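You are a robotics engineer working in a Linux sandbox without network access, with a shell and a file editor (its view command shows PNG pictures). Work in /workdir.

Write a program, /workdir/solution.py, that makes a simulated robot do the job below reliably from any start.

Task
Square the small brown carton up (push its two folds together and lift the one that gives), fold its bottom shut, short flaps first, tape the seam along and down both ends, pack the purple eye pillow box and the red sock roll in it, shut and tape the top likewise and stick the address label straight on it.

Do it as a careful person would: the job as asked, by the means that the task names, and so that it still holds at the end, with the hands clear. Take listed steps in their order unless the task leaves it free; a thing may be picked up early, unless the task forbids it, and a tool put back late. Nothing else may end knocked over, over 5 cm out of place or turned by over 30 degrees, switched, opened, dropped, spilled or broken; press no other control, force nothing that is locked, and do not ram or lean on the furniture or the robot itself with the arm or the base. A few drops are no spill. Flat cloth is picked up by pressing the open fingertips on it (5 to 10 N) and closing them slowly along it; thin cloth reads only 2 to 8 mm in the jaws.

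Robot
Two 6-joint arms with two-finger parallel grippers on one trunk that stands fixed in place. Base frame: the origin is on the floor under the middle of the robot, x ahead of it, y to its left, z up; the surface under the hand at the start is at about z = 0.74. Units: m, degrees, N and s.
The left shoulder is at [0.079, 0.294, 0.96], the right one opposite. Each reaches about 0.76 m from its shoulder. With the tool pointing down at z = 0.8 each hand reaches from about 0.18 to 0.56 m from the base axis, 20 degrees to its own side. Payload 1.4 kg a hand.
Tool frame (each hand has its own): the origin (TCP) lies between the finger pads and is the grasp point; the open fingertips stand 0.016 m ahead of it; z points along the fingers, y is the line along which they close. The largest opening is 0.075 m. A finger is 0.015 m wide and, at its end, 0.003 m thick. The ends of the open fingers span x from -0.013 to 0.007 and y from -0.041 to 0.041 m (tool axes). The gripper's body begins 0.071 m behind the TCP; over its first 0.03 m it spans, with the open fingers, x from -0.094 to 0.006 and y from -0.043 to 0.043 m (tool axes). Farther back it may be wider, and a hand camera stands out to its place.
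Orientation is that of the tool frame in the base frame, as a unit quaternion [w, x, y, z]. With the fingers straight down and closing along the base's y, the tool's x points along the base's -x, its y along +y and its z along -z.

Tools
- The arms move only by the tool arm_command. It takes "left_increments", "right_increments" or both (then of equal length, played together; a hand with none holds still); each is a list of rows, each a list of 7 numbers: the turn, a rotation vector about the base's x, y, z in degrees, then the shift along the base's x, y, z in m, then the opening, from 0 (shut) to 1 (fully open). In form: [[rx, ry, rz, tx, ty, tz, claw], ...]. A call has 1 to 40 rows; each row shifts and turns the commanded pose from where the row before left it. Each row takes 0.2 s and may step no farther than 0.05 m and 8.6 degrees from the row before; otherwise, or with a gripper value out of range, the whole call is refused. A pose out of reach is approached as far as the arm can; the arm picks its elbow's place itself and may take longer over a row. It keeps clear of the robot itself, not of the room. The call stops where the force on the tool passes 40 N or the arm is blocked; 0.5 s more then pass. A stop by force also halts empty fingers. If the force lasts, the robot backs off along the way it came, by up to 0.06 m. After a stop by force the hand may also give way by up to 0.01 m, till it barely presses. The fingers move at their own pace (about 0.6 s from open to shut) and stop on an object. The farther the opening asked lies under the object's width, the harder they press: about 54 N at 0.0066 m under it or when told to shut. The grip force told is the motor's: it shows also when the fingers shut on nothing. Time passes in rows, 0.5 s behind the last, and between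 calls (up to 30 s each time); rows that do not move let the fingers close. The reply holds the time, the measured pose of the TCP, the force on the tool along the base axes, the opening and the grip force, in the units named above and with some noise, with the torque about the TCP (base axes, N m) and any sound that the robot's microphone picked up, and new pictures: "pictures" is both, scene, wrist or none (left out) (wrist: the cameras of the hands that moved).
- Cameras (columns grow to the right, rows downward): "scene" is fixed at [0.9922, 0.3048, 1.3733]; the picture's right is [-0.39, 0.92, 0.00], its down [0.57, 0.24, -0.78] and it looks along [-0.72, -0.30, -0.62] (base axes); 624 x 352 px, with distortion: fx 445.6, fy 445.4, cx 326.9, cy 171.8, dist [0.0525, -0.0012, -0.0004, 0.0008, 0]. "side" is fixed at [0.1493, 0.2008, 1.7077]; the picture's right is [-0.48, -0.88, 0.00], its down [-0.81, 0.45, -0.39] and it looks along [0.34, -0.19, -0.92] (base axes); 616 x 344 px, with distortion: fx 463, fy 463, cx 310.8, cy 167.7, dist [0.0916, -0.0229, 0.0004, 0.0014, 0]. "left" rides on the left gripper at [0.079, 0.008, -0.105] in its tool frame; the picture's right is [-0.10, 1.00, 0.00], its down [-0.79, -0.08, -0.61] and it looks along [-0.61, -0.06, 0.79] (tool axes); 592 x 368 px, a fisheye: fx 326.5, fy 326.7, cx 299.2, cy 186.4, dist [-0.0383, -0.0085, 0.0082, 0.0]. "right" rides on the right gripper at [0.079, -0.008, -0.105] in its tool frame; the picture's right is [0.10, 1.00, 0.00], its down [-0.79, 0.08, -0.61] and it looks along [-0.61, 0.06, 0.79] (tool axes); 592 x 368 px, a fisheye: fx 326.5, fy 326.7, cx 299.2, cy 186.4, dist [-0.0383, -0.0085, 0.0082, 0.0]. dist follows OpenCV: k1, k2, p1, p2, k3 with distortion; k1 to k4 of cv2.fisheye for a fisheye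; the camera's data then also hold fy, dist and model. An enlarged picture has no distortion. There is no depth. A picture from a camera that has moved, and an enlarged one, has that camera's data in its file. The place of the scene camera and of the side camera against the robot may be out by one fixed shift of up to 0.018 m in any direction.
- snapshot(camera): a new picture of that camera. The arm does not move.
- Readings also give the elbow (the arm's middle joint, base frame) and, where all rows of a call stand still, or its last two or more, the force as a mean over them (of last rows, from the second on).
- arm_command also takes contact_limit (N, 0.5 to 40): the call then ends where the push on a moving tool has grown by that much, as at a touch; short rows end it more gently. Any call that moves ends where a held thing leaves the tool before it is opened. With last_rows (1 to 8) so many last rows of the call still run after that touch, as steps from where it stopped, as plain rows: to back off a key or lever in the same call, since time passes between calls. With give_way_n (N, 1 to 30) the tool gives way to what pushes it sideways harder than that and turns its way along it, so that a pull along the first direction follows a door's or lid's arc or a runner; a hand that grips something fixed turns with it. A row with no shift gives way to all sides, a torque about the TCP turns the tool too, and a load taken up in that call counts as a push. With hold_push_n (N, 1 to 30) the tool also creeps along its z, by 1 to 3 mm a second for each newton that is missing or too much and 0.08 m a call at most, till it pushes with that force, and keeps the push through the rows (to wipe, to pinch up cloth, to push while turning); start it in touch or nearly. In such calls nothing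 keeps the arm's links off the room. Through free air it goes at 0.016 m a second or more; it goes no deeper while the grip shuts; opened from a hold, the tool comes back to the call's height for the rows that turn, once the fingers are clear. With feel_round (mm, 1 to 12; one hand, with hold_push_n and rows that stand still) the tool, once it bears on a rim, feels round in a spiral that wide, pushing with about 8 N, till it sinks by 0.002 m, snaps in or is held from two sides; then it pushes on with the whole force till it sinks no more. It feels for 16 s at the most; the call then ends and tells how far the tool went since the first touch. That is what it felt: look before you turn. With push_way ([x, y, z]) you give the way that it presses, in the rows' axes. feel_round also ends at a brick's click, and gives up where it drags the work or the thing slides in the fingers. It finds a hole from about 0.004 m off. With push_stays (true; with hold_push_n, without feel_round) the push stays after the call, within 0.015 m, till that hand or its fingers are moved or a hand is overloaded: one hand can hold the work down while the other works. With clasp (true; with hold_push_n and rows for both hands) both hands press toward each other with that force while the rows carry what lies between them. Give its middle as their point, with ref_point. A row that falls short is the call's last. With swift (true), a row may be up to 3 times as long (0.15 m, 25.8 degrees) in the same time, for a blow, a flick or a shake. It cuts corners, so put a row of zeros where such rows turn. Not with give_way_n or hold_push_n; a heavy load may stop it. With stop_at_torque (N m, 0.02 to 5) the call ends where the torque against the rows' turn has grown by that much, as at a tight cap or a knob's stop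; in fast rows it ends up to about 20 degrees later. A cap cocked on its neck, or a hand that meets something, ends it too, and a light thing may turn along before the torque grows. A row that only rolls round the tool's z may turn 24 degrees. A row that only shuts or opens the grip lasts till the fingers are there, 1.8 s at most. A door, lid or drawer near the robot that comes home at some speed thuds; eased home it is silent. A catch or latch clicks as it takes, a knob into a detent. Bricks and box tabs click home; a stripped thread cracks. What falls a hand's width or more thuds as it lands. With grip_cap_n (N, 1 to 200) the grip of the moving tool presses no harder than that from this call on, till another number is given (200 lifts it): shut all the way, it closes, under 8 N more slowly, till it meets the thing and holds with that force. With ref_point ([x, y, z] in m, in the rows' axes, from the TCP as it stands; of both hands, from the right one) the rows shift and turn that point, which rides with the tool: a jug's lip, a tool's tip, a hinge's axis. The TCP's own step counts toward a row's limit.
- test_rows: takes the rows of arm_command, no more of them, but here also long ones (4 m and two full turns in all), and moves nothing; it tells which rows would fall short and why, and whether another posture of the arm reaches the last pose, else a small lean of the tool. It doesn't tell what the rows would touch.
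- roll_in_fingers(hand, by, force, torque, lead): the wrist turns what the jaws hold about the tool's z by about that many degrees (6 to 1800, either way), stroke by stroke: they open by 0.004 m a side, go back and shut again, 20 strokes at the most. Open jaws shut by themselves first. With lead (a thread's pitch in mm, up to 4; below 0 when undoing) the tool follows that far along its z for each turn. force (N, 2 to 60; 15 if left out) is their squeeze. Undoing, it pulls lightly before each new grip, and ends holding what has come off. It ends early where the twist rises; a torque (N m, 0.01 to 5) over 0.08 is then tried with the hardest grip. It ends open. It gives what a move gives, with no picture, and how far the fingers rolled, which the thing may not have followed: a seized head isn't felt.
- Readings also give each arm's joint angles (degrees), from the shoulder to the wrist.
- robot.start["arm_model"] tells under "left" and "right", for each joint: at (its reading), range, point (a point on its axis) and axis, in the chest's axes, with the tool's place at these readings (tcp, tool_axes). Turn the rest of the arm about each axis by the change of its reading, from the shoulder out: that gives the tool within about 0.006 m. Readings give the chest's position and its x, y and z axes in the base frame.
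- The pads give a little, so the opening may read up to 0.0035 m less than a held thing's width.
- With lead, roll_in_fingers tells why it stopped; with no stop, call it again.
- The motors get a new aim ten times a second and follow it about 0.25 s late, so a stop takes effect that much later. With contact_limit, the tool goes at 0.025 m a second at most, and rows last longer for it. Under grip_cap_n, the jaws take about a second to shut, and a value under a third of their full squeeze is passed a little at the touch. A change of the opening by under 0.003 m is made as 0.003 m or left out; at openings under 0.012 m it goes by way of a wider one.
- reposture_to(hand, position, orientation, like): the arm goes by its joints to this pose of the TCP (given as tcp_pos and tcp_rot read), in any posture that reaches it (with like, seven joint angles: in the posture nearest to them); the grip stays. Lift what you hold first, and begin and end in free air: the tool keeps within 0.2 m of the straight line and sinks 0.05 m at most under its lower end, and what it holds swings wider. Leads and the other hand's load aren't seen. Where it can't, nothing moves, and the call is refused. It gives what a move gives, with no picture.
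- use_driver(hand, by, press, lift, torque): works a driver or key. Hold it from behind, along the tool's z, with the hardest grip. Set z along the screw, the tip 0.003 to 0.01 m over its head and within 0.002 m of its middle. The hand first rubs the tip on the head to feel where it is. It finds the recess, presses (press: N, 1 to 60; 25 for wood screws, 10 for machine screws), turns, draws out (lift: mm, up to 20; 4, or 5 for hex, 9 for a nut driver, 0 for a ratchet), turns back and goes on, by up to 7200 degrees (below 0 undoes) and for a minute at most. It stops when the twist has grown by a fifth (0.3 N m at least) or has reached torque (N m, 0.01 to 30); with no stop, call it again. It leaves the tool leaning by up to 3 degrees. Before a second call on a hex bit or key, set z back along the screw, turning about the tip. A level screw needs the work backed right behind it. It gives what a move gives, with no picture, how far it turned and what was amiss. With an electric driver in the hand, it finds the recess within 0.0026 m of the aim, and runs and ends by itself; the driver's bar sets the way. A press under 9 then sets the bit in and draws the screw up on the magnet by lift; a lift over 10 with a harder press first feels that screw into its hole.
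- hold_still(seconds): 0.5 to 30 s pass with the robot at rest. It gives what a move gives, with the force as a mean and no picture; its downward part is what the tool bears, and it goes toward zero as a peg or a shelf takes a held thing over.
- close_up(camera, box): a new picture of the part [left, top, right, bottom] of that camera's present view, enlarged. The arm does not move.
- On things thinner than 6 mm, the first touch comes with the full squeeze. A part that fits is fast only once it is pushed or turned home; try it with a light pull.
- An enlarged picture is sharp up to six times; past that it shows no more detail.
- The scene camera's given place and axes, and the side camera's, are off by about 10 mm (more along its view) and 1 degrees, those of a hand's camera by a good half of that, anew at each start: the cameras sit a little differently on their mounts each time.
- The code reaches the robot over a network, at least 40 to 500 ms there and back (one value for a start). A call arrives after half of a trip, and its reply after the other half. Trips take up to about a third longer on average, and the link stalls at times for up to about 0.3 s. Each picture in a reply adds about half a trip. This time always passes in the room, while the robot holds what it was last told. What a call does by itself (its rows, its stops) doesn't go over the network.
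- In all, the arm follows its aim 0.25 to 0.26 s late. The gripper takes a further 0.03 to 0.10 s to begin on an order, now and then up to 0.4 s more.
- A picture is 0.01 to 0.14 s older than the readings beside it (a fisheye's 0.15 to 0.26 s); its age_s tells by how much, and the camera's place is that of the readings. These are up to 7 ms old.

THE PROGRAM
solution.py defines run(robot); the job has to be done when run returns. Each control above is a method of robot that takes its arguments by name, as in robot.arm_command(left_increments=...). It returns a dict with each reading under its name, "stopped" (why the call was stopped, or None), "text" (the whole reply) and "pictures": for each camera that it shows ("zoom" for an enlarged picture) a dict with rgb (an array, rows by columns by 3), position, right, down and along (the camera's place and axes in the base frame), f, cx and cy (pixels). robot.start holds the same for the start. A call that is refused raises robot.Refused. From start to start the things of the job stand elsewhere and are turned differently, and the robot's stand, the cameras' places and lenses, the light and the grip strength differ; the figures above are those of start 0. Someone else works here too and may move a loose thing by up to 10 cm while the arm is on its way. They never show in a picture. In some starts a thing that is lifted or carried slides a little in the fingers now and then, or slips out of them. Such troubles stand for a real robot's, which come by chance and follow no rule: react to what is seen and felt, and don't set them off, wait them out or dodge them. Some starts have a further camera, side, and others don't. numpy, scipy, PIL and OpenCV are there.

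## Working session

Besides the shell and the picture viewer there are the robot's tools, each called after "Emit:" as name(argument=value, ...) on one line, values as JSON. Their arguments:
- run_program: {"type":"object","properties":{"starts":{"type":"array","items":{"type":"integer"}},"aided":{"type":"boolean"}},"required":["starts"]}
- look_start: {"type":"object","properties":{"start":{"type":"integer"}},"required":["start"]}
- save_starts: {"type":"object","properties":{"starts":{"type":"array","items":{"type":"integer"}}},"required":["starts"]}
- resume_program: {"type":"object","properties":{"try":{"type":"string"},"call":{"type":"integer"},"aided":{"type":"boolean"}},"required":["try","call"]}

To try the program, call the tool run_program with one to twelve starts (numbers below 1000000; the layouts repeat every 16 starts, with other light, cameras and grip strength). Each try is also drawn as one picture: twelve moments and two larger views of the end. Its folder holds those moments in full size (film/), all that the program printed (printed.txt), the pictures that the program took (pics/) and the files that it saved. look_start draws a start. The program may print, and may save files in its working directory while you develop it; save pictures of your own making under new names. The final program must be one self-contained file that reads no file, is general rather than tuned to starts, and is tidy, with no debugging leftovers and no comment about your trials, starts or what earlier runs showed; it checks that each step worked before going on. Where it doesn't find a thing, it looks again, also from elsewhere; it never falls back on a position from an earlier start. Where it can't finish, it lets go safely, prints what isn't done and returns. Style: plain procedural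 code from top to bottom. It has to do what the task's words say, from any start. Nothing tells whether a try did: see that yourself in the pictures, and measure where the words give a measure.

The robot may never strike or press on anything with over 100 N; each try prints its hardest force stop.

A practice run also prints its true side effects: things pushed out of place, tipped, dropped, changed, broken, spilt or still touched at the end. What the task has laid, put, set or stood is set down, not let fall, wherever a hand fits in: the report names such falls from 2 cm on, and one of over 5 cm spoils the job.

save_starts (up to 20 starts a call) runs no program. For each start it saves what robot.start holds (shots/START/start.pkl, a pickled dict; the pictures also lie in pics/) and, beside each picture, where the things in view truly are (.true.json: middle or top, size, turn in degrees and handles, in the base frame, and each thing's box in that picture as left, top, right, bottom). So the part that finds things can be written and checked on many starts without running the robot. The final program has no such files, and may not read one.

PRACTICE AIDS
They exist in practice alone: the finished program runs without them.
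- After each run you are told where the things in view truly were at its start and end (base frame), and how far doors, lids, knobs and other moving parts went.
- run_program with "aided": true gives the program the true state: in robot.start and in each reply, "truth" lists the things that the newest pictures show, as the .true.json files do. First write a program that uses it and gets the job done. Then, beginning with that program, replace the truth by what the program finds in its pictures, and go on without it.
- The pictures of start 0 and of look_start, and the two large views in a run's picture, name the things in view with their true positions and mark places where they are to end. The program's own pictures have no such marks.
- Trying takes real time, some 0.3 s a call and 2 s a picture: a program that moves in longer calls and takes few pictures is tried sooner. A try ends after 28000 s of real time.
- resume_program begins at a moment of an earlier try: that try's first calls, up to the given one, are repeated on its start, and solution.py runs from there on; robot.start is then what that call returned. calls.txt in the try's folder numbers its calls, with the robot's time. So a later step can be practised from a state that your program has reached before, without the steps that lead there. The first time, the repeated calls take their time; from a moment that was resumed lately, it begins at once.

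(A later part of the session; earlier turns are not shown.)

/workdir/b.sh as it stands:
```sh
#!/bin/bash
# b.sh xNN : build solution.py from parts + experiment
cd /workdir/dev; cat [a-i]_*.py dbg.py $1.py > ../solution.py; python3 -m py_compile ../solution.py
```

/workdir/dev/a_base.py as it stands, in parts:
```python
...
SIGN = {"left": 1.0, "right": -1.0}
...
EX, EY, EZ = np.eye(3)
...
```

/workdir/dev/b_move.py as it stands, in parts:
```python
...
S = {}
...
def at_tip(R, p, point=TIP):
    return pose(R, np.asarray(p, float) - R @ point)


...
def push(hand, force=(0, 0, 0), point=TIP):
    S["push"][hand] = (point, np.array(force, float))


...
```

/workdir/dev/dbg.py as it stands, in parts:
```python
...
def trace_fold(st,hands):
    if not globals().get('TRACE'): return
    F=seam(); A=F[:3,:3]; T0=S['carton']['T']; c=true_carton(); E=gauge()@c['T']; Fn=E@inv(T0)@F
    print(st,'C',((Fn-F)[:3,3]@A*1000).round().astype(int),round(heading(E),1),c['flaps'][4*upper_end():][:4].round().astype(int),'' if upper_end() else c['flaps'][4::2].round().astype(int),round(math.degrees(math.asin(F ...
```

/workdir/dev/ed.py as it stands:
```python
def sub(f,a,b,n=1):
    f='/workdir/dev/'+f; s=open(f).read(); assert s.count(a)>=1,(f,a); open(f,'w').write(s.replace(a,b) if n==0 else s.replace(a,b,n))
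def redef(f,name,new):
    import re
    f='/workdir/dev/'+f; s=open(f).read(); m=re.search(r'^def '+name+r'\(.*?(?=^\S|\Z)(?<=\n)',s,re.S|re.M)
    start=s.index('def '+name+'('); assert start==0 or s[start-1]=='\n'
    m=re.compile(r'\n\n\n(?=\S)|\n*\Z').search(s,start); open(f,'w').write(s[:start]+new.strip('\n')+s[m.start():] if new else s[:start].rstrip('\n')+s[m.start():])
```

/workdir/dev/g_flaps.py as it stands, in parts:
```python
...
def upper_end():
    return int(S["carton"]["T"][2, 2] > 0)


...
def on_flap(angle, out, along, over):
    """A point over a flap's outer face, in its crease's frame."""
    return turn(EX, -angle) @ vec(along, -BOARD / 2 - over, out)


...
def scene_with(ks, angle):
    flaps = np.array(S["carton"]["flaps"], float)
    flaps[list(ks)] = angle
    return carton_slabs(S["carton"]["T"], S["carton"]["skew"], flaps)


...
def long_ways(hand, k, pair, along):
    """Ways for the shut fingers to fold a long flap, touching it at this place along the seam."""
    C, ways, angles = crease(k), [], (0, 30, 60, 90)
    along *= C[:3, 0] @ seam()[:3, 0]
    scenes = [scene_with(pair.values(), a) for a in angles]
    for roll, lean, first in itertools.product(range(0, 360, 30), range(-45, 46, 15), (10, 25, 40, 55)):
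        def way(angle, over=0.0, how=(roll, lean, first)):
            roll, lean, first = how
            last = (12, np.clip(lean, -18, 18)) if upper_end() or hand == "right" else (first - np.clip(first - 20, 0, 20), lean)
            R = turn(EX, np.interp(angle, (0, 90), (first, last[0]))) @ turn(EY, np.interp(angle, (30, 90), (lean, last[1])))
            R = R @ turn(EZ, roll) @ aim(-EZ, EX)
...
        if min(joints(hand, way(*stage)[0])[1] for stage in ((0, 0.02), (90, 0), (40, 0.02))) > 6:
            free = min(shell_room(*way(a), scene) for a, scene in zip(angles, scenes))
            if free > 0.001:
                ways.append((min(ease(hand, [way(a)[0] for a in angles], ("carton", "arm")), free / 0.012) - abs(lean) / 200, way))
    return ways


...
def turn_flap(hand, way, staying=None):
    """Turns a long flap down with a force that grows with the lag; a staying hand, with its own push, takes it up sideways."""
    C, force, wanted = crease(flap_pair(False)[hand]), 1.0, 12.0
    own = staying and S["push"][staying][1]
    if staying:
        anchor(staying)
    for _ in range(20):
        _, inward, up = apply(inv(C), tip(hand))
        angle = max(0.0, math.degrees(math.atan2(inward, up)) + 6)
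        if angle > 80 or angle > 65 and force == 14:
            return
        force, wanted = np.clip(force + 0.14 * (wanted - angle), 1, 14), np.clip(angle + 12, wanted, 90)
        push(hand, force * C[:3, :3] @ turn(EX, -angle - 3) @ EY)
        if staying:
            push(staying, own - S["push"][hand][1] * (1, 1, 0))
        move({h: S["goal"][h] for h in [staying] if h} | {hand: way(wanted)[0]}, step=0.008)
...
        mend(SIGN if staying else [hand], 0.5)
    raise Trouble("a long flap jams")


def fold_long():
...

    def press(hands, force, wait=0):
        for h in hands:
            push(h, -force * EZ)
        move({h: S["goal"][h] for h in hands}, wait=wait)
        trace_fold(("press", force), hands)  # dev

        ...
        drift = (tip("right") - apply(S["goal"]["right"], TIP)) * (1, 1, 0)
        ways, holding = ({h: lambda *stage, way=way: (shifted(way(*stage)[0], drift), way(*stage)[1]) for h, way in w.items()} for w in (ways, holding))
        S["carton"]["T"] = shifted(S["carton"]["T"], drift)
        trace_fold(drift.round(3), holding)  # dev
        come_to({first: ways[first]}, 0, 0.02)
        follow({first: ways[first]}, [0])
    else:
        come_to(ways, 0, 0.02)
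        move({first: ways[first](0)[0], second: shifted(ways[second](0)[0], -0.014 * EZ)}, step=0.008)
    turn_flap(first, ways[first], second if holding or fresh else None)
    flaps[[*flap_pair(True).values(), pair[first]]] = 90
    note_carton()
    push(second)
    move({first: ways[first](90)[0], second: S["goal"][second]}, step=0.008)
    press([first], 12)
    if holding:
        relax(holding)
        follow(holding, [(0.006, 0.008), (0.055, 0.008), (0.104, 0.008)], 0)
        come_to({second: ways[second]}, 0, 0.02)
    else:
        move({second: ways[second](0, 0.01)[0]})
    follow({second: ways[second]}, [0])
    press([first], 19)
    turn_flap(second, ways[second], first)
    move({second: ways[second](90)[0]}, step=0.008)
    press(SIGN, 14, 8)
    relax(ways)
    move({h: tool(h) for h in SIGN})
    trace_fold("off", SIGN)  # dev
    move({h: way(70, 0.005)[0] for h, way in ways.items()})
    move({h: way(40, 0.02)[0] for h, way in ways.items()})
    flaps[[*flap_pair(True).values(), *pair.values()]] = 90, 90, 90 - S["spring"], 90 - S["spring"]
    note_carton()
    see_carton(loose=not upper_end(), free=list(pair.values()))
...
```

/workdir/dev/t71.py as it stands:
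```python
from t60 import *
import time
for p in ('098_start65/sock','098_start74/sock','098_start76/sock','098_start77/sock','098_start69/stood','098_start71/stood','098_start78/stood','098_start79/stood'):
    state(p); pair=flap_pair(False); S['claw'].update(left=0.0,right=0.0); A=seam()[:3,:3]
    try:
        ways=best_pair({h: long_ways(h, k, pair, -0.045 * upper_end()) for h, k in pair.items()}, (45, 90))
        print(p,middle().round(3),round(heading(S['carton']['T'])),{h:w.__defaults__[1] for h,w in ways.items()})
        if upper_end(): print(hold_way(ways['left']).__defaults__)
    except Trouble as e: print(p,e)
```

```bash
cd /workdir; cut -c1-200 runs/111_start89/log.txt
```

```text
6 see t 303 mid [ 0.422 -0.118  0.867] hd 45.1 sk 82.7 sh 0.65 [ 0 -6  0  3] | off [5 0 0] 3.1 sk 86 [0 0 1 0]
  rated 0.89
7 see t 346 mid [ 0.419 -0.12   0.867] hd 43.5 sk 87.7 sh 0.67 [ 0 93  0 93] | off [1 2 0] 2.0 sk 87 [-2 95 -2 96]
== short t 346 real 0 call 195
  rated 1.07
(0, 12, 2.7) C [-3 -1  0] 43.2 [ 7 95  4 95] [1 0] 0 l [  0 -81  35] e[2 2 0] r [ 7 75 48] e[ 1  2 -5]
(10, 22, 3.0) C [-3 -4  0] 43.1 [ 9 93  7 93] [1 1] 0 l [ -1 -78  37] e[1 2 1] r [ 7 73 46] e[ 1  7 -5]
(15, 27, 3.9) C [-3 -6  0] 43.0 [11 89  8 89] [1 2] 0 l [ -3 -76  42] e[-1  2  6] r [ 7 71 46] e[ 1  7 -3]
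(20, 32, 4.9) C [-3 -8  0] 42.8 [13 89 10 89] [1 2] 0 l [ -2 -74  42] e[0 2 6] r [ 7 68 45] e[ 1  7 -1]
(25, 37, 5.9) C [-3 -8  0] 43.0 [16 89 12 89] [0 3] 0 l [ -2 -73  37] e[0 2 1] r [ 7 66 45] e[1 8 1]
(28, 40, 7.1) C [-3 -8  0] 43.0 [21 89 12 89] [0 3] 0 l [ -2 -73  36] e[0 3 1] r [ 5 62 44] e[0 7 1]
(33, 45, 8.1) C [-3 -8  0] 43.0 [28 89 12 89] [0 3] 0 l [ -1 -72  36] e[0 4 1] r [ 4 56 41] e[-1  4  2]
(40, 52, 8.9) C [-3 -8  0] 43.0 [36 89 12 89] [0 3] 0 l [ -1 -72  38] e[1 4 3] r [ 4 50 38] e[-1  2  3]
(48, 60, 9.4) C [-3 -8  0] 43.0 [46 89 12 89] [0 3] 0 l [ -4 -73  39] e[-2  3  3] r [ 4 45 32] e[-1  0  3]
(56, 68, 9.9) C [-3 -7  0] 43.0 [57 89 11 89] [1 2] 0 l [ -2 -75  37] e[-1  2  2] r [ 4 38 25] e[-2 -2  3]
(66, 78, 10.3) C [-3 -6  0] 43.0 [70 89  8 89] [3 1] 0 l [ -2 -78  34] e[ 0  1 -2] r [ 4 34 16] e[-2 -3  2]
(76, 88, 10.5) C [-3 -4  0] 43.0 [82 90  5 89] [4 1] 0 l [ -3 -81  31] e[-1 -1 -4] r [ 4 32  7] e[-2 -4  1]
('press', 12) C [-3 -2  0] 42.9 [88 90  1 90] [5 1] 0 r [ 4 33  2] e[-2  0 -3]
0 C [-3 -1  0] 42.9 [89 90  1 90] [5 1] 0 l [  1 -84  45] e[ 0 -3 -8]
[[-0.5, 0.6, -0.7, -0.0, 0.8, 0.6]]
('press', 19) C [-3  0 -1] 43.0 [90 90  1 90] [6 1] 0 r [ 3 34 -1] e[-3  2 -5]
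(0, 12, 2.7) C [-3  0  0] 43.0 [90 90  8 90] [6 0] 0 l [  0 -76  52] e[-1 -5 -1] r [ 4 31  0] e[ 1 -2  0]
(7, 19, 3.4) C [-3  2 -1] 42.9 [90 90 10 90] [7 0] 0 l [  0 -73  51] e[-1 -7 -1] r [ 3 31  0] e[ 0 -1  0]
(12, 24, 4.4) C [-3  2 -1] 42.8 [90 90 12 90] [8 0] 0 l [  2 -71  48] e[ 1 -8 -2] r [ 4 31  0] e[1 0 0]
(16, 28, 5.5) C [-3  4 -1] 42.9 [90 90 15 90] [9 0] 0 l [  1 -67  48] e[ 1 -6  0] r [ 4 30  0] e[1 1 1]
(21, 33, 6.4) C [-3  4 -1] 42.9 [90 90 22 90] [9 0] 0 l [  0 -61  46] e[-1 -4  0] r [ 4 30  0] e[1 1 0]
(29, 41, 7.0) C [-3  5 -1] 42.9 [90 90 32 90] [9 0] 0 l [  0 -53  42] e[-1 -2  0] r [ 4 30  0] e[1 1 1]
(40, 52, 7.2) C [-3  5 -1] 43.0 [90 90 45 90] [9 0] 0 l [  0 -43  34] e[ 0  2 -2] r [ 3 31  0] e[1 1 0]
(54, 66, 6.9) C [-3  5 -1] 42.9 [90 90 56 90] [10  0] 0 l [  0 -36  25] e[0 3 1] r [ 2 31  0] e[0 2 0]
(66, 78, 6.9) C [-3  5 -1] 42.9 [90 90 65 90] [10  0] 0 l [  1 -33  17] e[0 4 2] r [ 2 32 -1] e[-1  3  0]
(76, 88, 7.2) C [-3  5 -1] 42.9 [90 90 73 90] [10  0] 0 l [  1 -31  10] e[0 5 4] r [ 3 32 -1] e[0 3 0]
('press', 14) C [-3  1 -1] 42.9 [90 90 90 90] [7 2] 0 l [  5 -34  -6] e[  5  -1 -10] r [ 3 32  1] e[ 1 -1  1]
off C [-3  0  0] 43.0 [84 90 86 90] [6 3] 0 l [  1 -30   3] e[-5  3  9] r [ 4 31  6] e[ 1 -2  5]
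8 see t 404 mid [ 0.422 -0.124  0.867] hd 41.2 sk 88.0 sh 0.68 [54 90 48 90] | off [-1 -2  0] 1.0 sk 87 [53 90 50 90]
== shut1 t 404 real 0 call 288
```

```bash
cd /workdir/dev && cat > /tmp/e1.py <<'EOF'
from ed import *
sub('g_flaps.py', '''            return C @ at_tip(R, on_flap(angle, np.interp(angle, (0, 50, 90), (0.055, 0.052, 0.045)), along, over + 0.004)), 0.0
''', '''            return C @ at_tip(R, on_flap(angle, np.interp(angle, (0, 50, 90), radii), along, over + 0.004)), 0.0
''')
sub('g_flaps.py', '''    scenes = [scene_with(pair.values(), a) for a in angles]
''', '''    scenes = [scene_with(pair.values(), a) for a in angles]
    radii = (0.055, 0.052, 0.044) if upper_end() else (0.058, 0.058, 0.056) if hand == "right" else (0.055, 0.05, 0.04)
''')
sub('g_flaps.py', '''    def press(hands, force, wait=0):
        for h in hands:
            push(h, -force * EZ)
''', '''    def press(hands, on_top, on_flaps, wait=0):
        """Presses more lightly while the carton stands on its open flaps, which would buckle."""
        for h in hands:
            push(h, -(on_top if upper_end() else on_flaps) * EZ)
''')
sub('g_flaps.py', 'trace_fold(("press", force), hands)', 'trace_fold(("press", on_top), hands)')
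sub('g_flaps.py', 'press([first], 12)', 'press([first], 12, 9)')
sub('g_flaps.py', 'press([first], 19)', 'press([first], 19, 11.5)')
sub('g_flaps.py', 'press(SIGN, 14, 8)', 'press(SIGN, 14, 11, 8)')
sub('g_flaps.py', 'own - S["push"][hand][1] * (1, 1, 0))', 'own - S["push"][hand][1] * (1.1, 1.1, 0))')
sub('g_flaps.py', '-0.014 * EZ)}, step', '-0.012 * EZ)}, step')
EOF
PYTHONPATH=. python3 /tmp/e1.py; cd ..; ./b.sh x50; cd dev; timeout 500 python3 t71.py | cut -c1-150; cd ..; sed -n '/== ready/,/== clear/p' runs/110_start85/log.txt | cut -c1-260; sed -n '/== tape2/,$p' runs/110_start90/log.txt | cut -c1-200; sed -n '1,/RETRY/p' runs/110_start92/log.txt | cut -c1-200
```

```text
  rated 0.73
098_start65/sock [0.422 0.016 0.792] 42 {'left': (30, 45, 40), 'right': (0, 15, 55)}
  rated hold 0.6
(0.0, (1, 10, 5))
  rated 0.74
098_start74/sock [0.422 0.012 0.792] 41 {'left': (30, 45, 40), 'right': (0, 15, 55)}
  rated hold 0.64
(0.0, (1, 6, 5))
  rated 0.67
098_start76/sock [0.434 0.01  0.792] 42 {'left': (60, 45, 40), 'right': (180, -30, 40)}
  rated hold 0.6
(0.0, (1, 10, 5))
  rated 0.73
098_start77/sock [0.423 0.009 0.792] 42 {'left': (30, 45, 40), 'right': (0, 15, 55)}
  rated hold 0.6
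(0.0, (1, 10, 5))
  rated 0.77
098_start69/stood [ 0.465 -0.129  0.867] 43 {'left': (330, 45, 55), 'right': (150, 0, 40)}
  rated 0.77
098_start71/stood [ 0.462 -0.126  0.867] 43 {'left': (330, 45, 55), 'right': (180, 0, 40)}
  rated 1.03
098_start78/stood [ 0.421 -0.12   0.867] 41 {'left': (90, 30, 25), 'right': (210, 0, 55)}
  rated 0.74
098_start79/stood [ 0.415 -0.098  0.867] 43 {'left': (330, 45, 55), 'right': (150, 0, 25)}
== ready t 91 real 125 call 42
  spot gun 0.64 (array([ 0.46 , -0.495]), 48)
gun [ 0.632 -0.42 ] 9 0.71/0.93 off [-4  0  0] -0.5 tilt 0
   shift 1 gun [-7. -2.] 0.91/0.71 [4. 0. 0.]
   shift 2 gun [-17.  -1.] 0.87/0.50 [4. 0. 0.]
gun [ 0.641 -0.42 ] 8 0.72/1.00 off [ 5 -1  0] -0.9 tilt 0
   shift 3 gun [-10.  -3.] 0.90/0.68 [-5.  1.  0.]
   shift 4 gun [-21.  -1.] 0.87/0.46 [-5.  1.  0.]
gun [ 0.639 -0.419] 9 0.73/0.94 off [4 0 0] -0.1 tilt 0
   shift 5 gun [-14.  -2.] 0.92/0.67 [-4. -0.  0.]
gun [ 0.634 -0.418] 9 0.71/0.93 off [-1  2  0] -0.1 tilt 0
   shift 6 gun [-9. -4.] 0.91/0.68 [ 1. -2.  0.]
   shift 7 gun [-8. -2.] 0.89/0.58 [ 1. -2.  0.]
took gun 1.03 0.0217 [0. 0. 0.]
  ! 87 138.3 stopped in row 1 (right hand): the force on the tool passed its limit at 40 N (the readings are from after the stop); the commanded pose is now the measured one
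RETRY t 138 call 87 a move was stopped in row 1 (right hand): the force on the tool passed its limit at 40 N (the readings are from ['clear_bench', 'carry', 'put', 'move']
== trouble1 87
  spot sock 0.69 (array([ 0.435, -0.42 ]), -18)
sock [ 0.443 -0.239] -18 0.53/1.00 off [-5  3  0] -1.1 tilt 0
   shift 8 sock [2. 2.] 0.57/1.00 [ 5. -2.  0.]
   shift 9 sock [ 2. -2.] 0.61/1.00 [ 5. -2.  0.]
   shift 10 sock [1. 0.] 0.66/0.97 [ 5. -0.  1.]
took sock 1.02 0.0517 [0.8 0.  0. ]
  spot box 0.68 (array([0.385, 0.32 ]), 89)
box [0.424 0.289] 91 0.79/0.99 off [ 0 -3  0] -0.4 tilt 0
   shift 11 box [92. 34.] 0.92/0.57 [88. 35.  0.]
box [0.386 0.38 ] -86 0.79/1.00 off [-4 -3  0] 1.6 tilt 0
box [0.388 0.381] -87 0.78/1.00 off [-5  0  0] 0.9 tilt 0
   shift 12 box [ 3. -0.] 0.85/0.96 [ 5. -0.  0.]
   shift 13 box [4. 0.] 0.83/0.92 [ 5. -0.  0.]
   shift 14 box [ 5. -1.] 0.81/0.73 [ 7.  0. -2.]
took box 0.94 0.0515 [ 4.5 -0.   0. ]
== clear t 218 real 74 call 141
== tape2 t 1377 real 305 call 915
33 see t 1382 mid [ 0.423 -0.137  0.792] hd 37.8 sk 90.0 sh 0.68 [90 90 90 90] | off [ 1 -3  0] 0.0 sk 88 [90 90 90 90]
label [0.445 0.294] 5 0.59/0.80 off [-6  7  0] 1.2 tilt 0
take label 0.28 1
   shift 21 label [ 2. -5.] 0.70/0.90 [ 6. -7.  0.]
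   shift 22 label [ 2. -4.] 0.70/0.86 [ 6. -7.  0.]
  label off 0.71/1.00
label 0.63 [ 0.3948 -0.1587  0.845 ]
RETRY t 1439 call 960 the left hand finds no place to look from ['stick_label', 'see_carton', 'watch']
== trouble4 960
CRASH KeyError('stop') [('attempt', 'tell_trouble(trouble)  # dev'), ('tell_trouble', "if globals().get('STOP') and S['nt']>=STOP: raise KeyError('stop')")]
place [ 0.506  0.05  20.   ] gauge [ 0.005 -0.005] -0.9 mat [0.5  0.08]
bench 0.45 [ 0.506  0.05  20.   ] True
== ready t 92 real 127 call 43
  spot gun 0.68 (array([ 0.485, -0.395]), 56)
gun [ 0.501 -0.297] 1 0.65/0.94 off [-2  0  0] 0.6 tilt 0
   shift 1 gun [-2. -2.] 0.99/0.80 [ 2. -0.  0.]
   shift 2 gun [-9. -1.] 0.97/0.65 [ 2. -0.  0.]
took gun 1.04 0.0219 [0. 0. 0.]
  spot sock 0.64 (array([ 0.36, -0.32]), -86)
sock [ 0.376 -0.164] -26 0.49/1.00 off [2 3 0] 0.6 tilt 0
   shift 3 sock [2. 3.] 0.53/1.00 [2. 3. 0.]
   shift 4 sock [2. 2.] 0.57/1.00 [2. 3. 0.]
   shift 5 sock [ 3. -0.] 0.60/0.98 [3. 2. 1.]
took sock 1.00 0.0517 [ 3. -0.  0.]
  spot box 0.68 (array([0.585, 0.32 ]), -30)
box [0.533 0.306] -0 0.81/1.00 off [-2  4  0] -0.5 tilt 0
   shift 6 box [-2.  2.] 0.85/1.00 [-2.  4.  0.]
   shift 7 box [-2.  2.] 0.87/1.00 [-2.  4.  0.]
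   shift 8 box [-8. -0.] 0.87/0.92 [-7.  1. -1.]
took box 0.51 0.0511 [-7.5 -0.   0. ]
== clear t 165 real 91 call 95
1 see t 172 mid [0.504 0.055 0.746] hd 20.2 sk 2.0 sh 0.81 [0 0 0 0] | off [-2  5  0] 0.4 sk 2 [0 0 0 0]
104 sk 105 lift 0 lf [242 744] L [ 90 162] R [-6 -2] [[-1, -2], [-1, 3]]
2 see t 222 mid [0.491 0.095 0.803] hd 20.5 sk 52.6 sh 0.83 [0 0 0 0] | off [ 0 -2 -1] 0.9 sk 54 [0 0 0 0]
138.0 sk 135 lift 0 lf [255 743] L [ 89 164] R [-11  -6] [[-1, -1], [-4, 5]]
3 see t 266 mid [0.466 0.151 0.818] hd 20.1 sk 91.1 sh 0.76 [0 0 0 0] | off [-2 -2  0] 1.0 sk 92 [0 0 0 0]
stand up -1 None None False
RETRY t 266 call 148 no hand can stand the carton up ['open_carton', 'stand_up']
```

```bash
cd /workdir; ls dev | tr '\n' ' '; wc -l dev/[a-i]_*.py; cat r.sh; cat s.sh; cat f.sh
```

```text
a_base.py b_move.py c_cam.py d_fit.py dbg.py e_cal.py e_find.py ed.py f_bits.py f_carton.py g_flaps.py h_label.py h_pack.py h_tape.py i_job.py kin.py off.py t1.py t10.py t11.py t12.py t13.py t14.py t15.py t16.py t17.py t18.py t19.py t2.py t20.py t21.py t22.py t23.py t24.py t25.py t26.py t27.py t28.py t29.py t3.py t30.py t31.py t32.py t33.py t34.py t35.py t36.py t37.py t38.py t39.py t4.py t40.py t41.py t42.py t43.py t44.py t45.py t46.py t47.py t48.py t49.py t5.py t50.py t51.py t52.py t53.py t54.py t55.py t56.py t57.py t58.py t59.py t6.py t60.py t61.py t62.py t63.py t64.py t65.py t7.py t70.py t71.py t8.py t9.py t_grid.py t_kin.py x01.py x02.py x03.py x04.py x05.py x06.py x07.py x08.py x09.py x10.py x11.py x12.py x13.py x14.py x15.py x16.py x17.py x18.py x19.py x20.py x21.py x22.py x23.py x24.py x25.py x26.py x27.py x28.py x29.py x30.py x31.py x32.py x33.py x34.py x35.py x36.py x37.py x38.py x39.py x40.py x41.py x42.py x43.py x44.py x45.py x46.py x47.py x48.py x50.py x51.py x52.py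 x53.py x54.py x55.py x56.py    101 dev/a_base.py
   330 dev/b_move.py
    49 dev/c_cam.py
   198 dev/d_fit.py
   266 dev/e_cal.py
   238 dev/e_find.py
   179 dev/f_bits.py
   316 dev/f_carton.py
   246 dev/g_flaps.py
   105 dev/h_label.py
   100 dev/h_pack.py
   155 dev/h_tape.py
   146 dev/i_job.py
  2429 total
#!/bin/bash
# r.sh xNN run state : build with RUN/N0 set from the log of that run; prints the call to resume from
cd /workdir; n=$(grep "^== $3 " runs/$2/log.txt | tail -1 | awk '{print $NF}'); ./b.sh $1; echo "RUN='$2'; N0=$n; STATE='$3'" >> solution.py; echo "resume $2 $n"
#!/bin/bash
# s.sh NNN : one-line summaries + troubles of that run
cd /workdir; for d in runs/$1_start*; do echo "## ${d#runs/} L$((${d##*start} % 16)) $(grep '^== [a-z0-9]* t ' $d/log.txt | tail -1 | cut -d' ' -f2-4)"; grep -E "RETRY|Not done|CRASH|  ! " $d/log.txt | grep -v "heard: snap$" | cut -c1-${W:-150} | head -${N:-8}; done
#!/bin/bash
# f.sh : final build (no dev lines)
cd /workdir/dev; cat [a-i]_*.py | grep -v '  # dev$' > ../solution.py; python3 -m py_compile ../solution.py; wc -l ../solution.py
```

```bash
cd /workdir; cat dev/g_flaps.py
```

```text
# ---------------------------------------------------------------- folding flaps

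def upper_end():
    return int(S["carton"]["T"][2, 2] > 0)


def crease(k):
    """The frame of an upper flap's crease: x along it, y into the carton, z up."""
    F = carton_slabs(S["carton"]["T"], S["carton"]["skew"], np.zeros(8))[4 + k][0]
    inward = F[:3, 1] * np.sign((S["carton"]["T"][:3, 3] - F[:3, 3]) @ F[:3, 1])
    return pose(np.column_stack([np.cross(inward, F[:3, 2]), inward, F[:3, 2]]), apply(F, (0, 0, -FLAP / 2)))


def on_flap(angle, out, along, over):
    """A point over a flap's outer face, in its crease's frame."""
    return turn(EX, -angle) @ vec(along, -BOARD / 2 - over, out)


def flap_pair(short):
    """The upper short or long flaps, by the hand that each is nearer to."""
    pair = sorted((4 * upper_end() + int(short) + n for n in (0, 2)), key=lambda k: crease(k)[1, 3])
    return dict(right=pair[0], left=pair[1])


def scene_with(ks, angle):
    flaps = np.array(S["carton"]["flaps"], float)
    flaps[list(ks)] = angle
    return carton_slabs(S["carton"]["T"], S["carton"]["skew"], flaps)


def shell_room(T, claw, slabs):
    """How far the hand, but for its fingers' ends, keeps from the slabs."""
    shell = hand_balls(0.075 * claw)
    shell = shell[shell[:, 2] < -0.015]
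    return room(np.c_[apply(T, shell[:, :3]), shell[:, 3]], slabs)


def apart(a, b):
    return (np.linalg.norm(a[:, None, :3] - b[None, :, :3], axis=2) - a[:, None, 3] - b[None, :, 3]).min()


def best_pair(options, stages):
    """Of each hand's (rating, way), the two ways that are best together and keep the arms apart at these stages."""
    found = {hand: sorted(o, key=lambda f: -f[0])[:40] for hand, o in options.items()}
    balls = {hand: [[arm_balls(hand, joints(hand, way(s)[0])[0]) for s in stages] for _, way in found[hand]] for hand in SIGN}
    best = (-0.3, None)
    for (i, (a, left)), (j, (b, right)) in itertools.product(enumerate(found["left"]), enumerate(found["right"])):
        if min(a, b) + 0.1 * (a + b) > best[0]:
            between_arms = min(apart(p, q) for p, q in zip(balls["left"][i], balls["right"][j]))
            best = max(best, (min(a, b, between_arms / 0.025) + 0.1 * (a + b), dict(left=left, right=right)), key=lambda o: o[0])
    print("  rated", round(best[0], 2))  # dev
    if best[1] is None:
        raise Trouble("the hands cannot reach the flaps")
    return best[1]


def short_ways(hand, k, last):
    """Ways for the open hand to fold a short flap with one finger and then squeeze it towards its wall."""
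    C, ways, angles = crease(k), [], (0, 45, 90, max(last, 120))
    others = [slab for n, slab in enumerate(S["things"]["carton"]) if n in (0, 2) or n >= 4 and n % 2 == 0]
    for roll, along, lean, first, final in itertools.product((1, -1), np.arange(-0.045, 0.046, 0.015), range(-30, 31, 10), (-15, 0, 20, 40), (0, 12)):
        def way(angle, over=0.0, how=(roll, along, lean, first, final)):
            roll, along, lean, first, final = how
            p = on_flap(angle, 0.05, along, over + 0.002)
            R = turn(EX, np.interp(angle, (0, 110), (first, final))) @ turn(EY, lean) @ aim(-EZ, roll * EX)
            width = min(0.075, p[1] + 0.003 + over + max(0, 130 - angle) * 0.0008)
            return C @ at_tip(R, p, (0, -roll * (width / 2 + 0.0015), 0.014)), width / 0.075
        if min(joints(hand, way(*stage)[0])[1] for stage in ((0, 0.022), (angles[-1], 0), (60, 0.02))) > 5:
            free = min(shell_room(*way(a), others) for a in angles[2:])
            if free > -0.004:
                rating = min(ease(hand, [way(a)[0] for a in angles], ("carton", "arm")), (free + 0.005) / 0.01)
                ways.append((rating - abs(first) / 300 - abs(lean) / 300 - final / 60, way))
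    return ways


def long_ways(hand, k, pair, along):
    """Ways for the shut fingers to fold a long flap, touching it at this place along the seam."""
    C, ways, angles = crease(k), [], (0, 30, 60, 90)
    along *= C[:3, 0] @ seam()[:3, 0]
    scenes = [scene_with(pair.values(), a) for a in angles]
    radii = (0.055, 0.052, 0.044) if upper_end() else (0.058, 0.058, 0.056) if hand == "right" else (0.055, 0.05, 0.04)
    for roll, lean, first in itertools.product(range(0, 360, 30), range(-45, 46, 15), (10, 25, 40, 55)):
        def way(angle, over=0.0, how=(roll, lean, first)):
            roll, lean, first = how
            last = (12, np.clip(lean, -18, 18)) if upper_end() or hand == "right" else (first - np.clip(first - 20, 0, 20), lean)
            R = turn(EX, np.interp(angle, (0, 90), (first, last[0]))) @ turn(EY, np.interp(angle, (30, 90), (lean, last[1])))
            R = R @ turn(EZ, roll) @ aim(-EZ, EX)
            return C @ at_tip(R, on_flap(angle, np.interp(angle, (0, 50, 90), radii), along, over + 0.004)), 0.0
        if min(joints(hand, way(*stage)[0])[1] for stage in ((0, 0.02), (90, 0), (40, 0.02))) > 6:
            free = min(shell_room(*way(a), scene) for a, scene in zip(angles, scenes))
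            if free > 0.001:
                ways.append((min(ease(hand, [way(a)[0] for a in angles], ("carton", "arm")), free / 0.012) - abs(lean) / 200, way))
    return ways


def hold_way(folding):
    """A way for the right hand to come down astride its long flap, one finger on a short flap and one behind the wall."""
    F, best = seam(), (-0.3, None)
    left = np.vstack([arm_balls("left", joints("left", folding(a)[0])[0]) for a in (0, 45, 90)])
    for roll, lean, ahead in itertools.product((1, -1), (2, 6, 10, 14), (5, 0, -5)):
        def way(rise, slack=0.0, how=(roll, lean, ahead)):
            R = turn(EX, -how[1]) @ aim(-EZ, how[0] * EX) @ turn(EY, -how[2])
            inner = vec(-0.055, WIDTH / 2 + BOARD - 0.044 - slack, rise - 0.011)
            return F @ at_tip(R, inner, vec(0, how[0] * (0.0225 + slack), 0.016)), (0.045 + 2 * slack) / 0.075
        rating = min(ease("right", [way(rise)[0] for rise in (0, 0.104)], ("carton", "arm")),
                     apart(left, arm_balls("right", joints("right", way(0)[0])[0])) / 0.025, 0.7)
        best = max(best, (rating - lean / 100 + (ahead - 5) / 50, way), key=lambda b: b[0])
    print("  rated hold", round(best[0], 2))  # dev
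    if best[1] is None:
        raise Trouble("the right hand cannot hold the carton")
    return best[1]


def follow(ways, stages, gain=0.9, **options):
    """Leads the hands through stages of their ways, with the aims running ahead by what the soft joints trail."""
    for stage in stages:
        aims = {h: way(*np.atleast_1d(stage)) for h, way in ways.items()}
        mend(ways, gain)
        move({h: a[0] for h, a in aims.items()}, {h: a[1] for h, a in aims.items()}, step=0.008, **options)


def come_to(ways, *stage):
    for hand, way in ways.items():
        travel(hand, *way(*stage))
    settle({hand: way(*stage)[0] for hand, way in ways.items()})


def fold_short(last):
    """Folds the short flaps, each as far as last tells for its hand."""
    pair = flap_pair(True)
    S["claw"].update(left=1.0, right=1.0)
    ways = best_pair({h: short_ways(h, k, last[h]) for h, k in pair.items()}, (45, 90, 120))
    ways = {h: lambda angle, over=0.0, way=way, h=h: way(min(angle, last[h]), over) for h, way in ways.items()}
    come_to(ways, 0, 0.022)
    most = max(last.values())
    follow(ways, np.linspace(0, most, round(most / 9)))
    follow(ways, [most], wait=15)
    relax(ways)
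    for angle in (130, 105, 80):
        move({h: way(angle, 0.004)[0] for h, way in ways.items()}, {h: way(angle, 0.004)[1] for h, way in ways.items()})
    move({h: way(60, 0.02)[0] for h, way in ways.items()})
    S["carton"]["flaps"][list(pair.values())] = 90
    note_carton()
    see_carton(loose=not upper_end(), free=list(pair.values()))


def turn_flap(hand, way, staying=None):
    """Turns a long flap down with a force that grows with the lag; a staying hand, with its own push, takes it up sideways."""
    C, force, wanted = crease(flap_pair(False)[hand]), 1.0, 12.0
    own = staying and S["push"][staying][1]
    if staying:
        anchor(staying)
    for _ in range(20):
        _, inward, up = apply(inv(C), tip(hand))
        angle = max(0.0, math.degrees(math.atan2(inward, up)) + 6)
        if angle > 80 or angle > 65 and force == 14:
            return
        force, wanted = np.clip(force + 0.14 * (wanted - angle), 1, 14), np.clip(angle + 12, wanted, 90)
        push(hand, force * C[:3, :3] @ turn(EX, -angle - 3) @ EY)
        if staying:
            push(staying, own - S["push"][hand][1] * (1.1, 1.1, 0))
        move({h: S["goal"][h] for h in [staying] if h} | {hand: way(wanted)[0]}, step=0.008)
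        trace_fold((round(angle), round(wanted), round(float(force), 1)), SIGN if staying else [hand])  # dev
        mend(SIGN if staying else [hand], 0.5)
    raise Trouble("a long flap jams")


def fold_long():
    """Folds the long flaps in turn, while the other hand keeps the light carton from sliding.

    At the bottom the left hand stands against its own flap for the first one, nearer to the crease. On top, where the
    contents keep a short flap from resting level, the right hand holds that down. The first flap is pressed for the second.
    """
    pair, flaps = flap_pair(False), S["carton"]["flaps"]
    first = max(pair, key=lambda h: flaps[pair[h]])
    fresh = flaps[pair[first]] < 25
    first = ("right", "left")[upper_end()] if fresh else first
    second = OTHER[first]
    S["claw"].update(left=0.0, right=0.0)
    ways = best_pair({h: long_ways(h, k, pair, -0.045 * upper_end()) for h, k in pair.items()}, (45, 90))
    holding = {"right": hold_way(ways["left"])} if upper_end() and first == "left" else None

    def press(hands, on_top, on_flaps, wait=0):
        """Presses more lightly while the carton stands on its open flaps, which would buckle."""
        for h in hands:
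            push(h, -(on_top if upper_end() else on_flaps) * EZ)
        move({h: S["goal"][h] for h in hands}, wait=wait)
        trace_fold(("press", on_top), hands)  # dev

    if holding:
        travel("left", rest_pose("left"))
        come_to(holding, 0.104, 0.008)
        follow(holding, [(rise, 0.008) for rise in (0.075, 0.05, 0.03, 0.015, 0.006)] + [(0, 0.004), (0, 0)])
        push("right", -5 * EZ)
        move({"right": S["goal"]["right"]})
        drift = (tip("right") - apply(S["goal"]["right"], TIP)) * (1, 1, 0)
        ways, holding = ({h: lambda *stage, way=way: (shifted(way(*stage)[0], drift), way(*stage)[1]) for h, way in w.items()} for w in (ways, holding))
        S["carton"]["T"] = shifted(S["carton"]["T"], drift)
        trace_fold(drift.round(3), holding)  # dev
        come_to({first: ways[first]}, 0, 0.02)
        follow({first: ways[first]}, [0])
    else:
        come_to(ways, 0, 0.02)
        move({first: ways[first](0)[0], second: shifted(ways[second](0)[0], -0.012 * EZ)}, step=0.008)
    turn_flap(first, ways[first], second if holding or fresh else None)
    flaps[[*flap_pair(True).values(), pair[first]]] = 90
    note_carton()
    push(second)
    move({first: ways[first](90)[0], second: S["goal"][second]}, step=0.008)
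    press([first], 12, 9)
    if holding:
        relax(holding)
        follow(holding, [(0.006, 0.008), (0.055, 0.008), (0.104, 0.008)], 0)
        come_to({second: ways[second]}, 0, 0.02)
    else:
        move({second: ways[second](0, 0.01)[0]})
    follow({second: ways[second]}, [0])
    press([first], 19, 11.5)
    turn_flap(second, ways[second], first)
    move({second: ways[second](90)[0]}, step=0.008)
    press(SIGN, 14, 11, 8)
    relax(ways)
    move({h: tool(h) for h in SIGN})
    trace_fold("off", SIGN)  # dev
    move({h: way(70, 0.005)[0] for h, way in ways.items()})
    move({h: way(40, 0.02)[0] for h, way in ways.items()})
    flaps[[*flap_pair(True).values(), *pair.values()]] = 90, 90, 90 - S["spring"], 90 - S["spring"]
    note_carton()
    see_carton(loose=not upper_end(), free=list(pair.values()))


def shut_end():
    """Folds the upper short flaps far enough for them to rest level, then the long ones over them."""
    short, long = list(flap_pair(True).values()), list(flap_pair(False).values())
    see_carton(loose=not upper_end(), free=long + short)
    bring(*S["places"]["packing" if upper_end() else "bottom"], near=0.035 if upper_end() else 0.055, straight=8)
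    last = float(np.clip(92 + 1.32 * S["spring"], 105, 154))
    if max(S["carton"]["flaps"][long]) < 20 and min(S["carton"]["flaps"][short]) < 88:
        fold_short(dict(left=last, right=min(last, 128) if upper_end() else last))
        if min(S["carton"]["flaps"][short]) < 65:
            raise Trouble("the short flaps do not stay down")
    fold_long()
    if min(S["carton"]["flaps"][long]) < 28:
        raise Trouble("the long flaps do not stay over the short ones")
```

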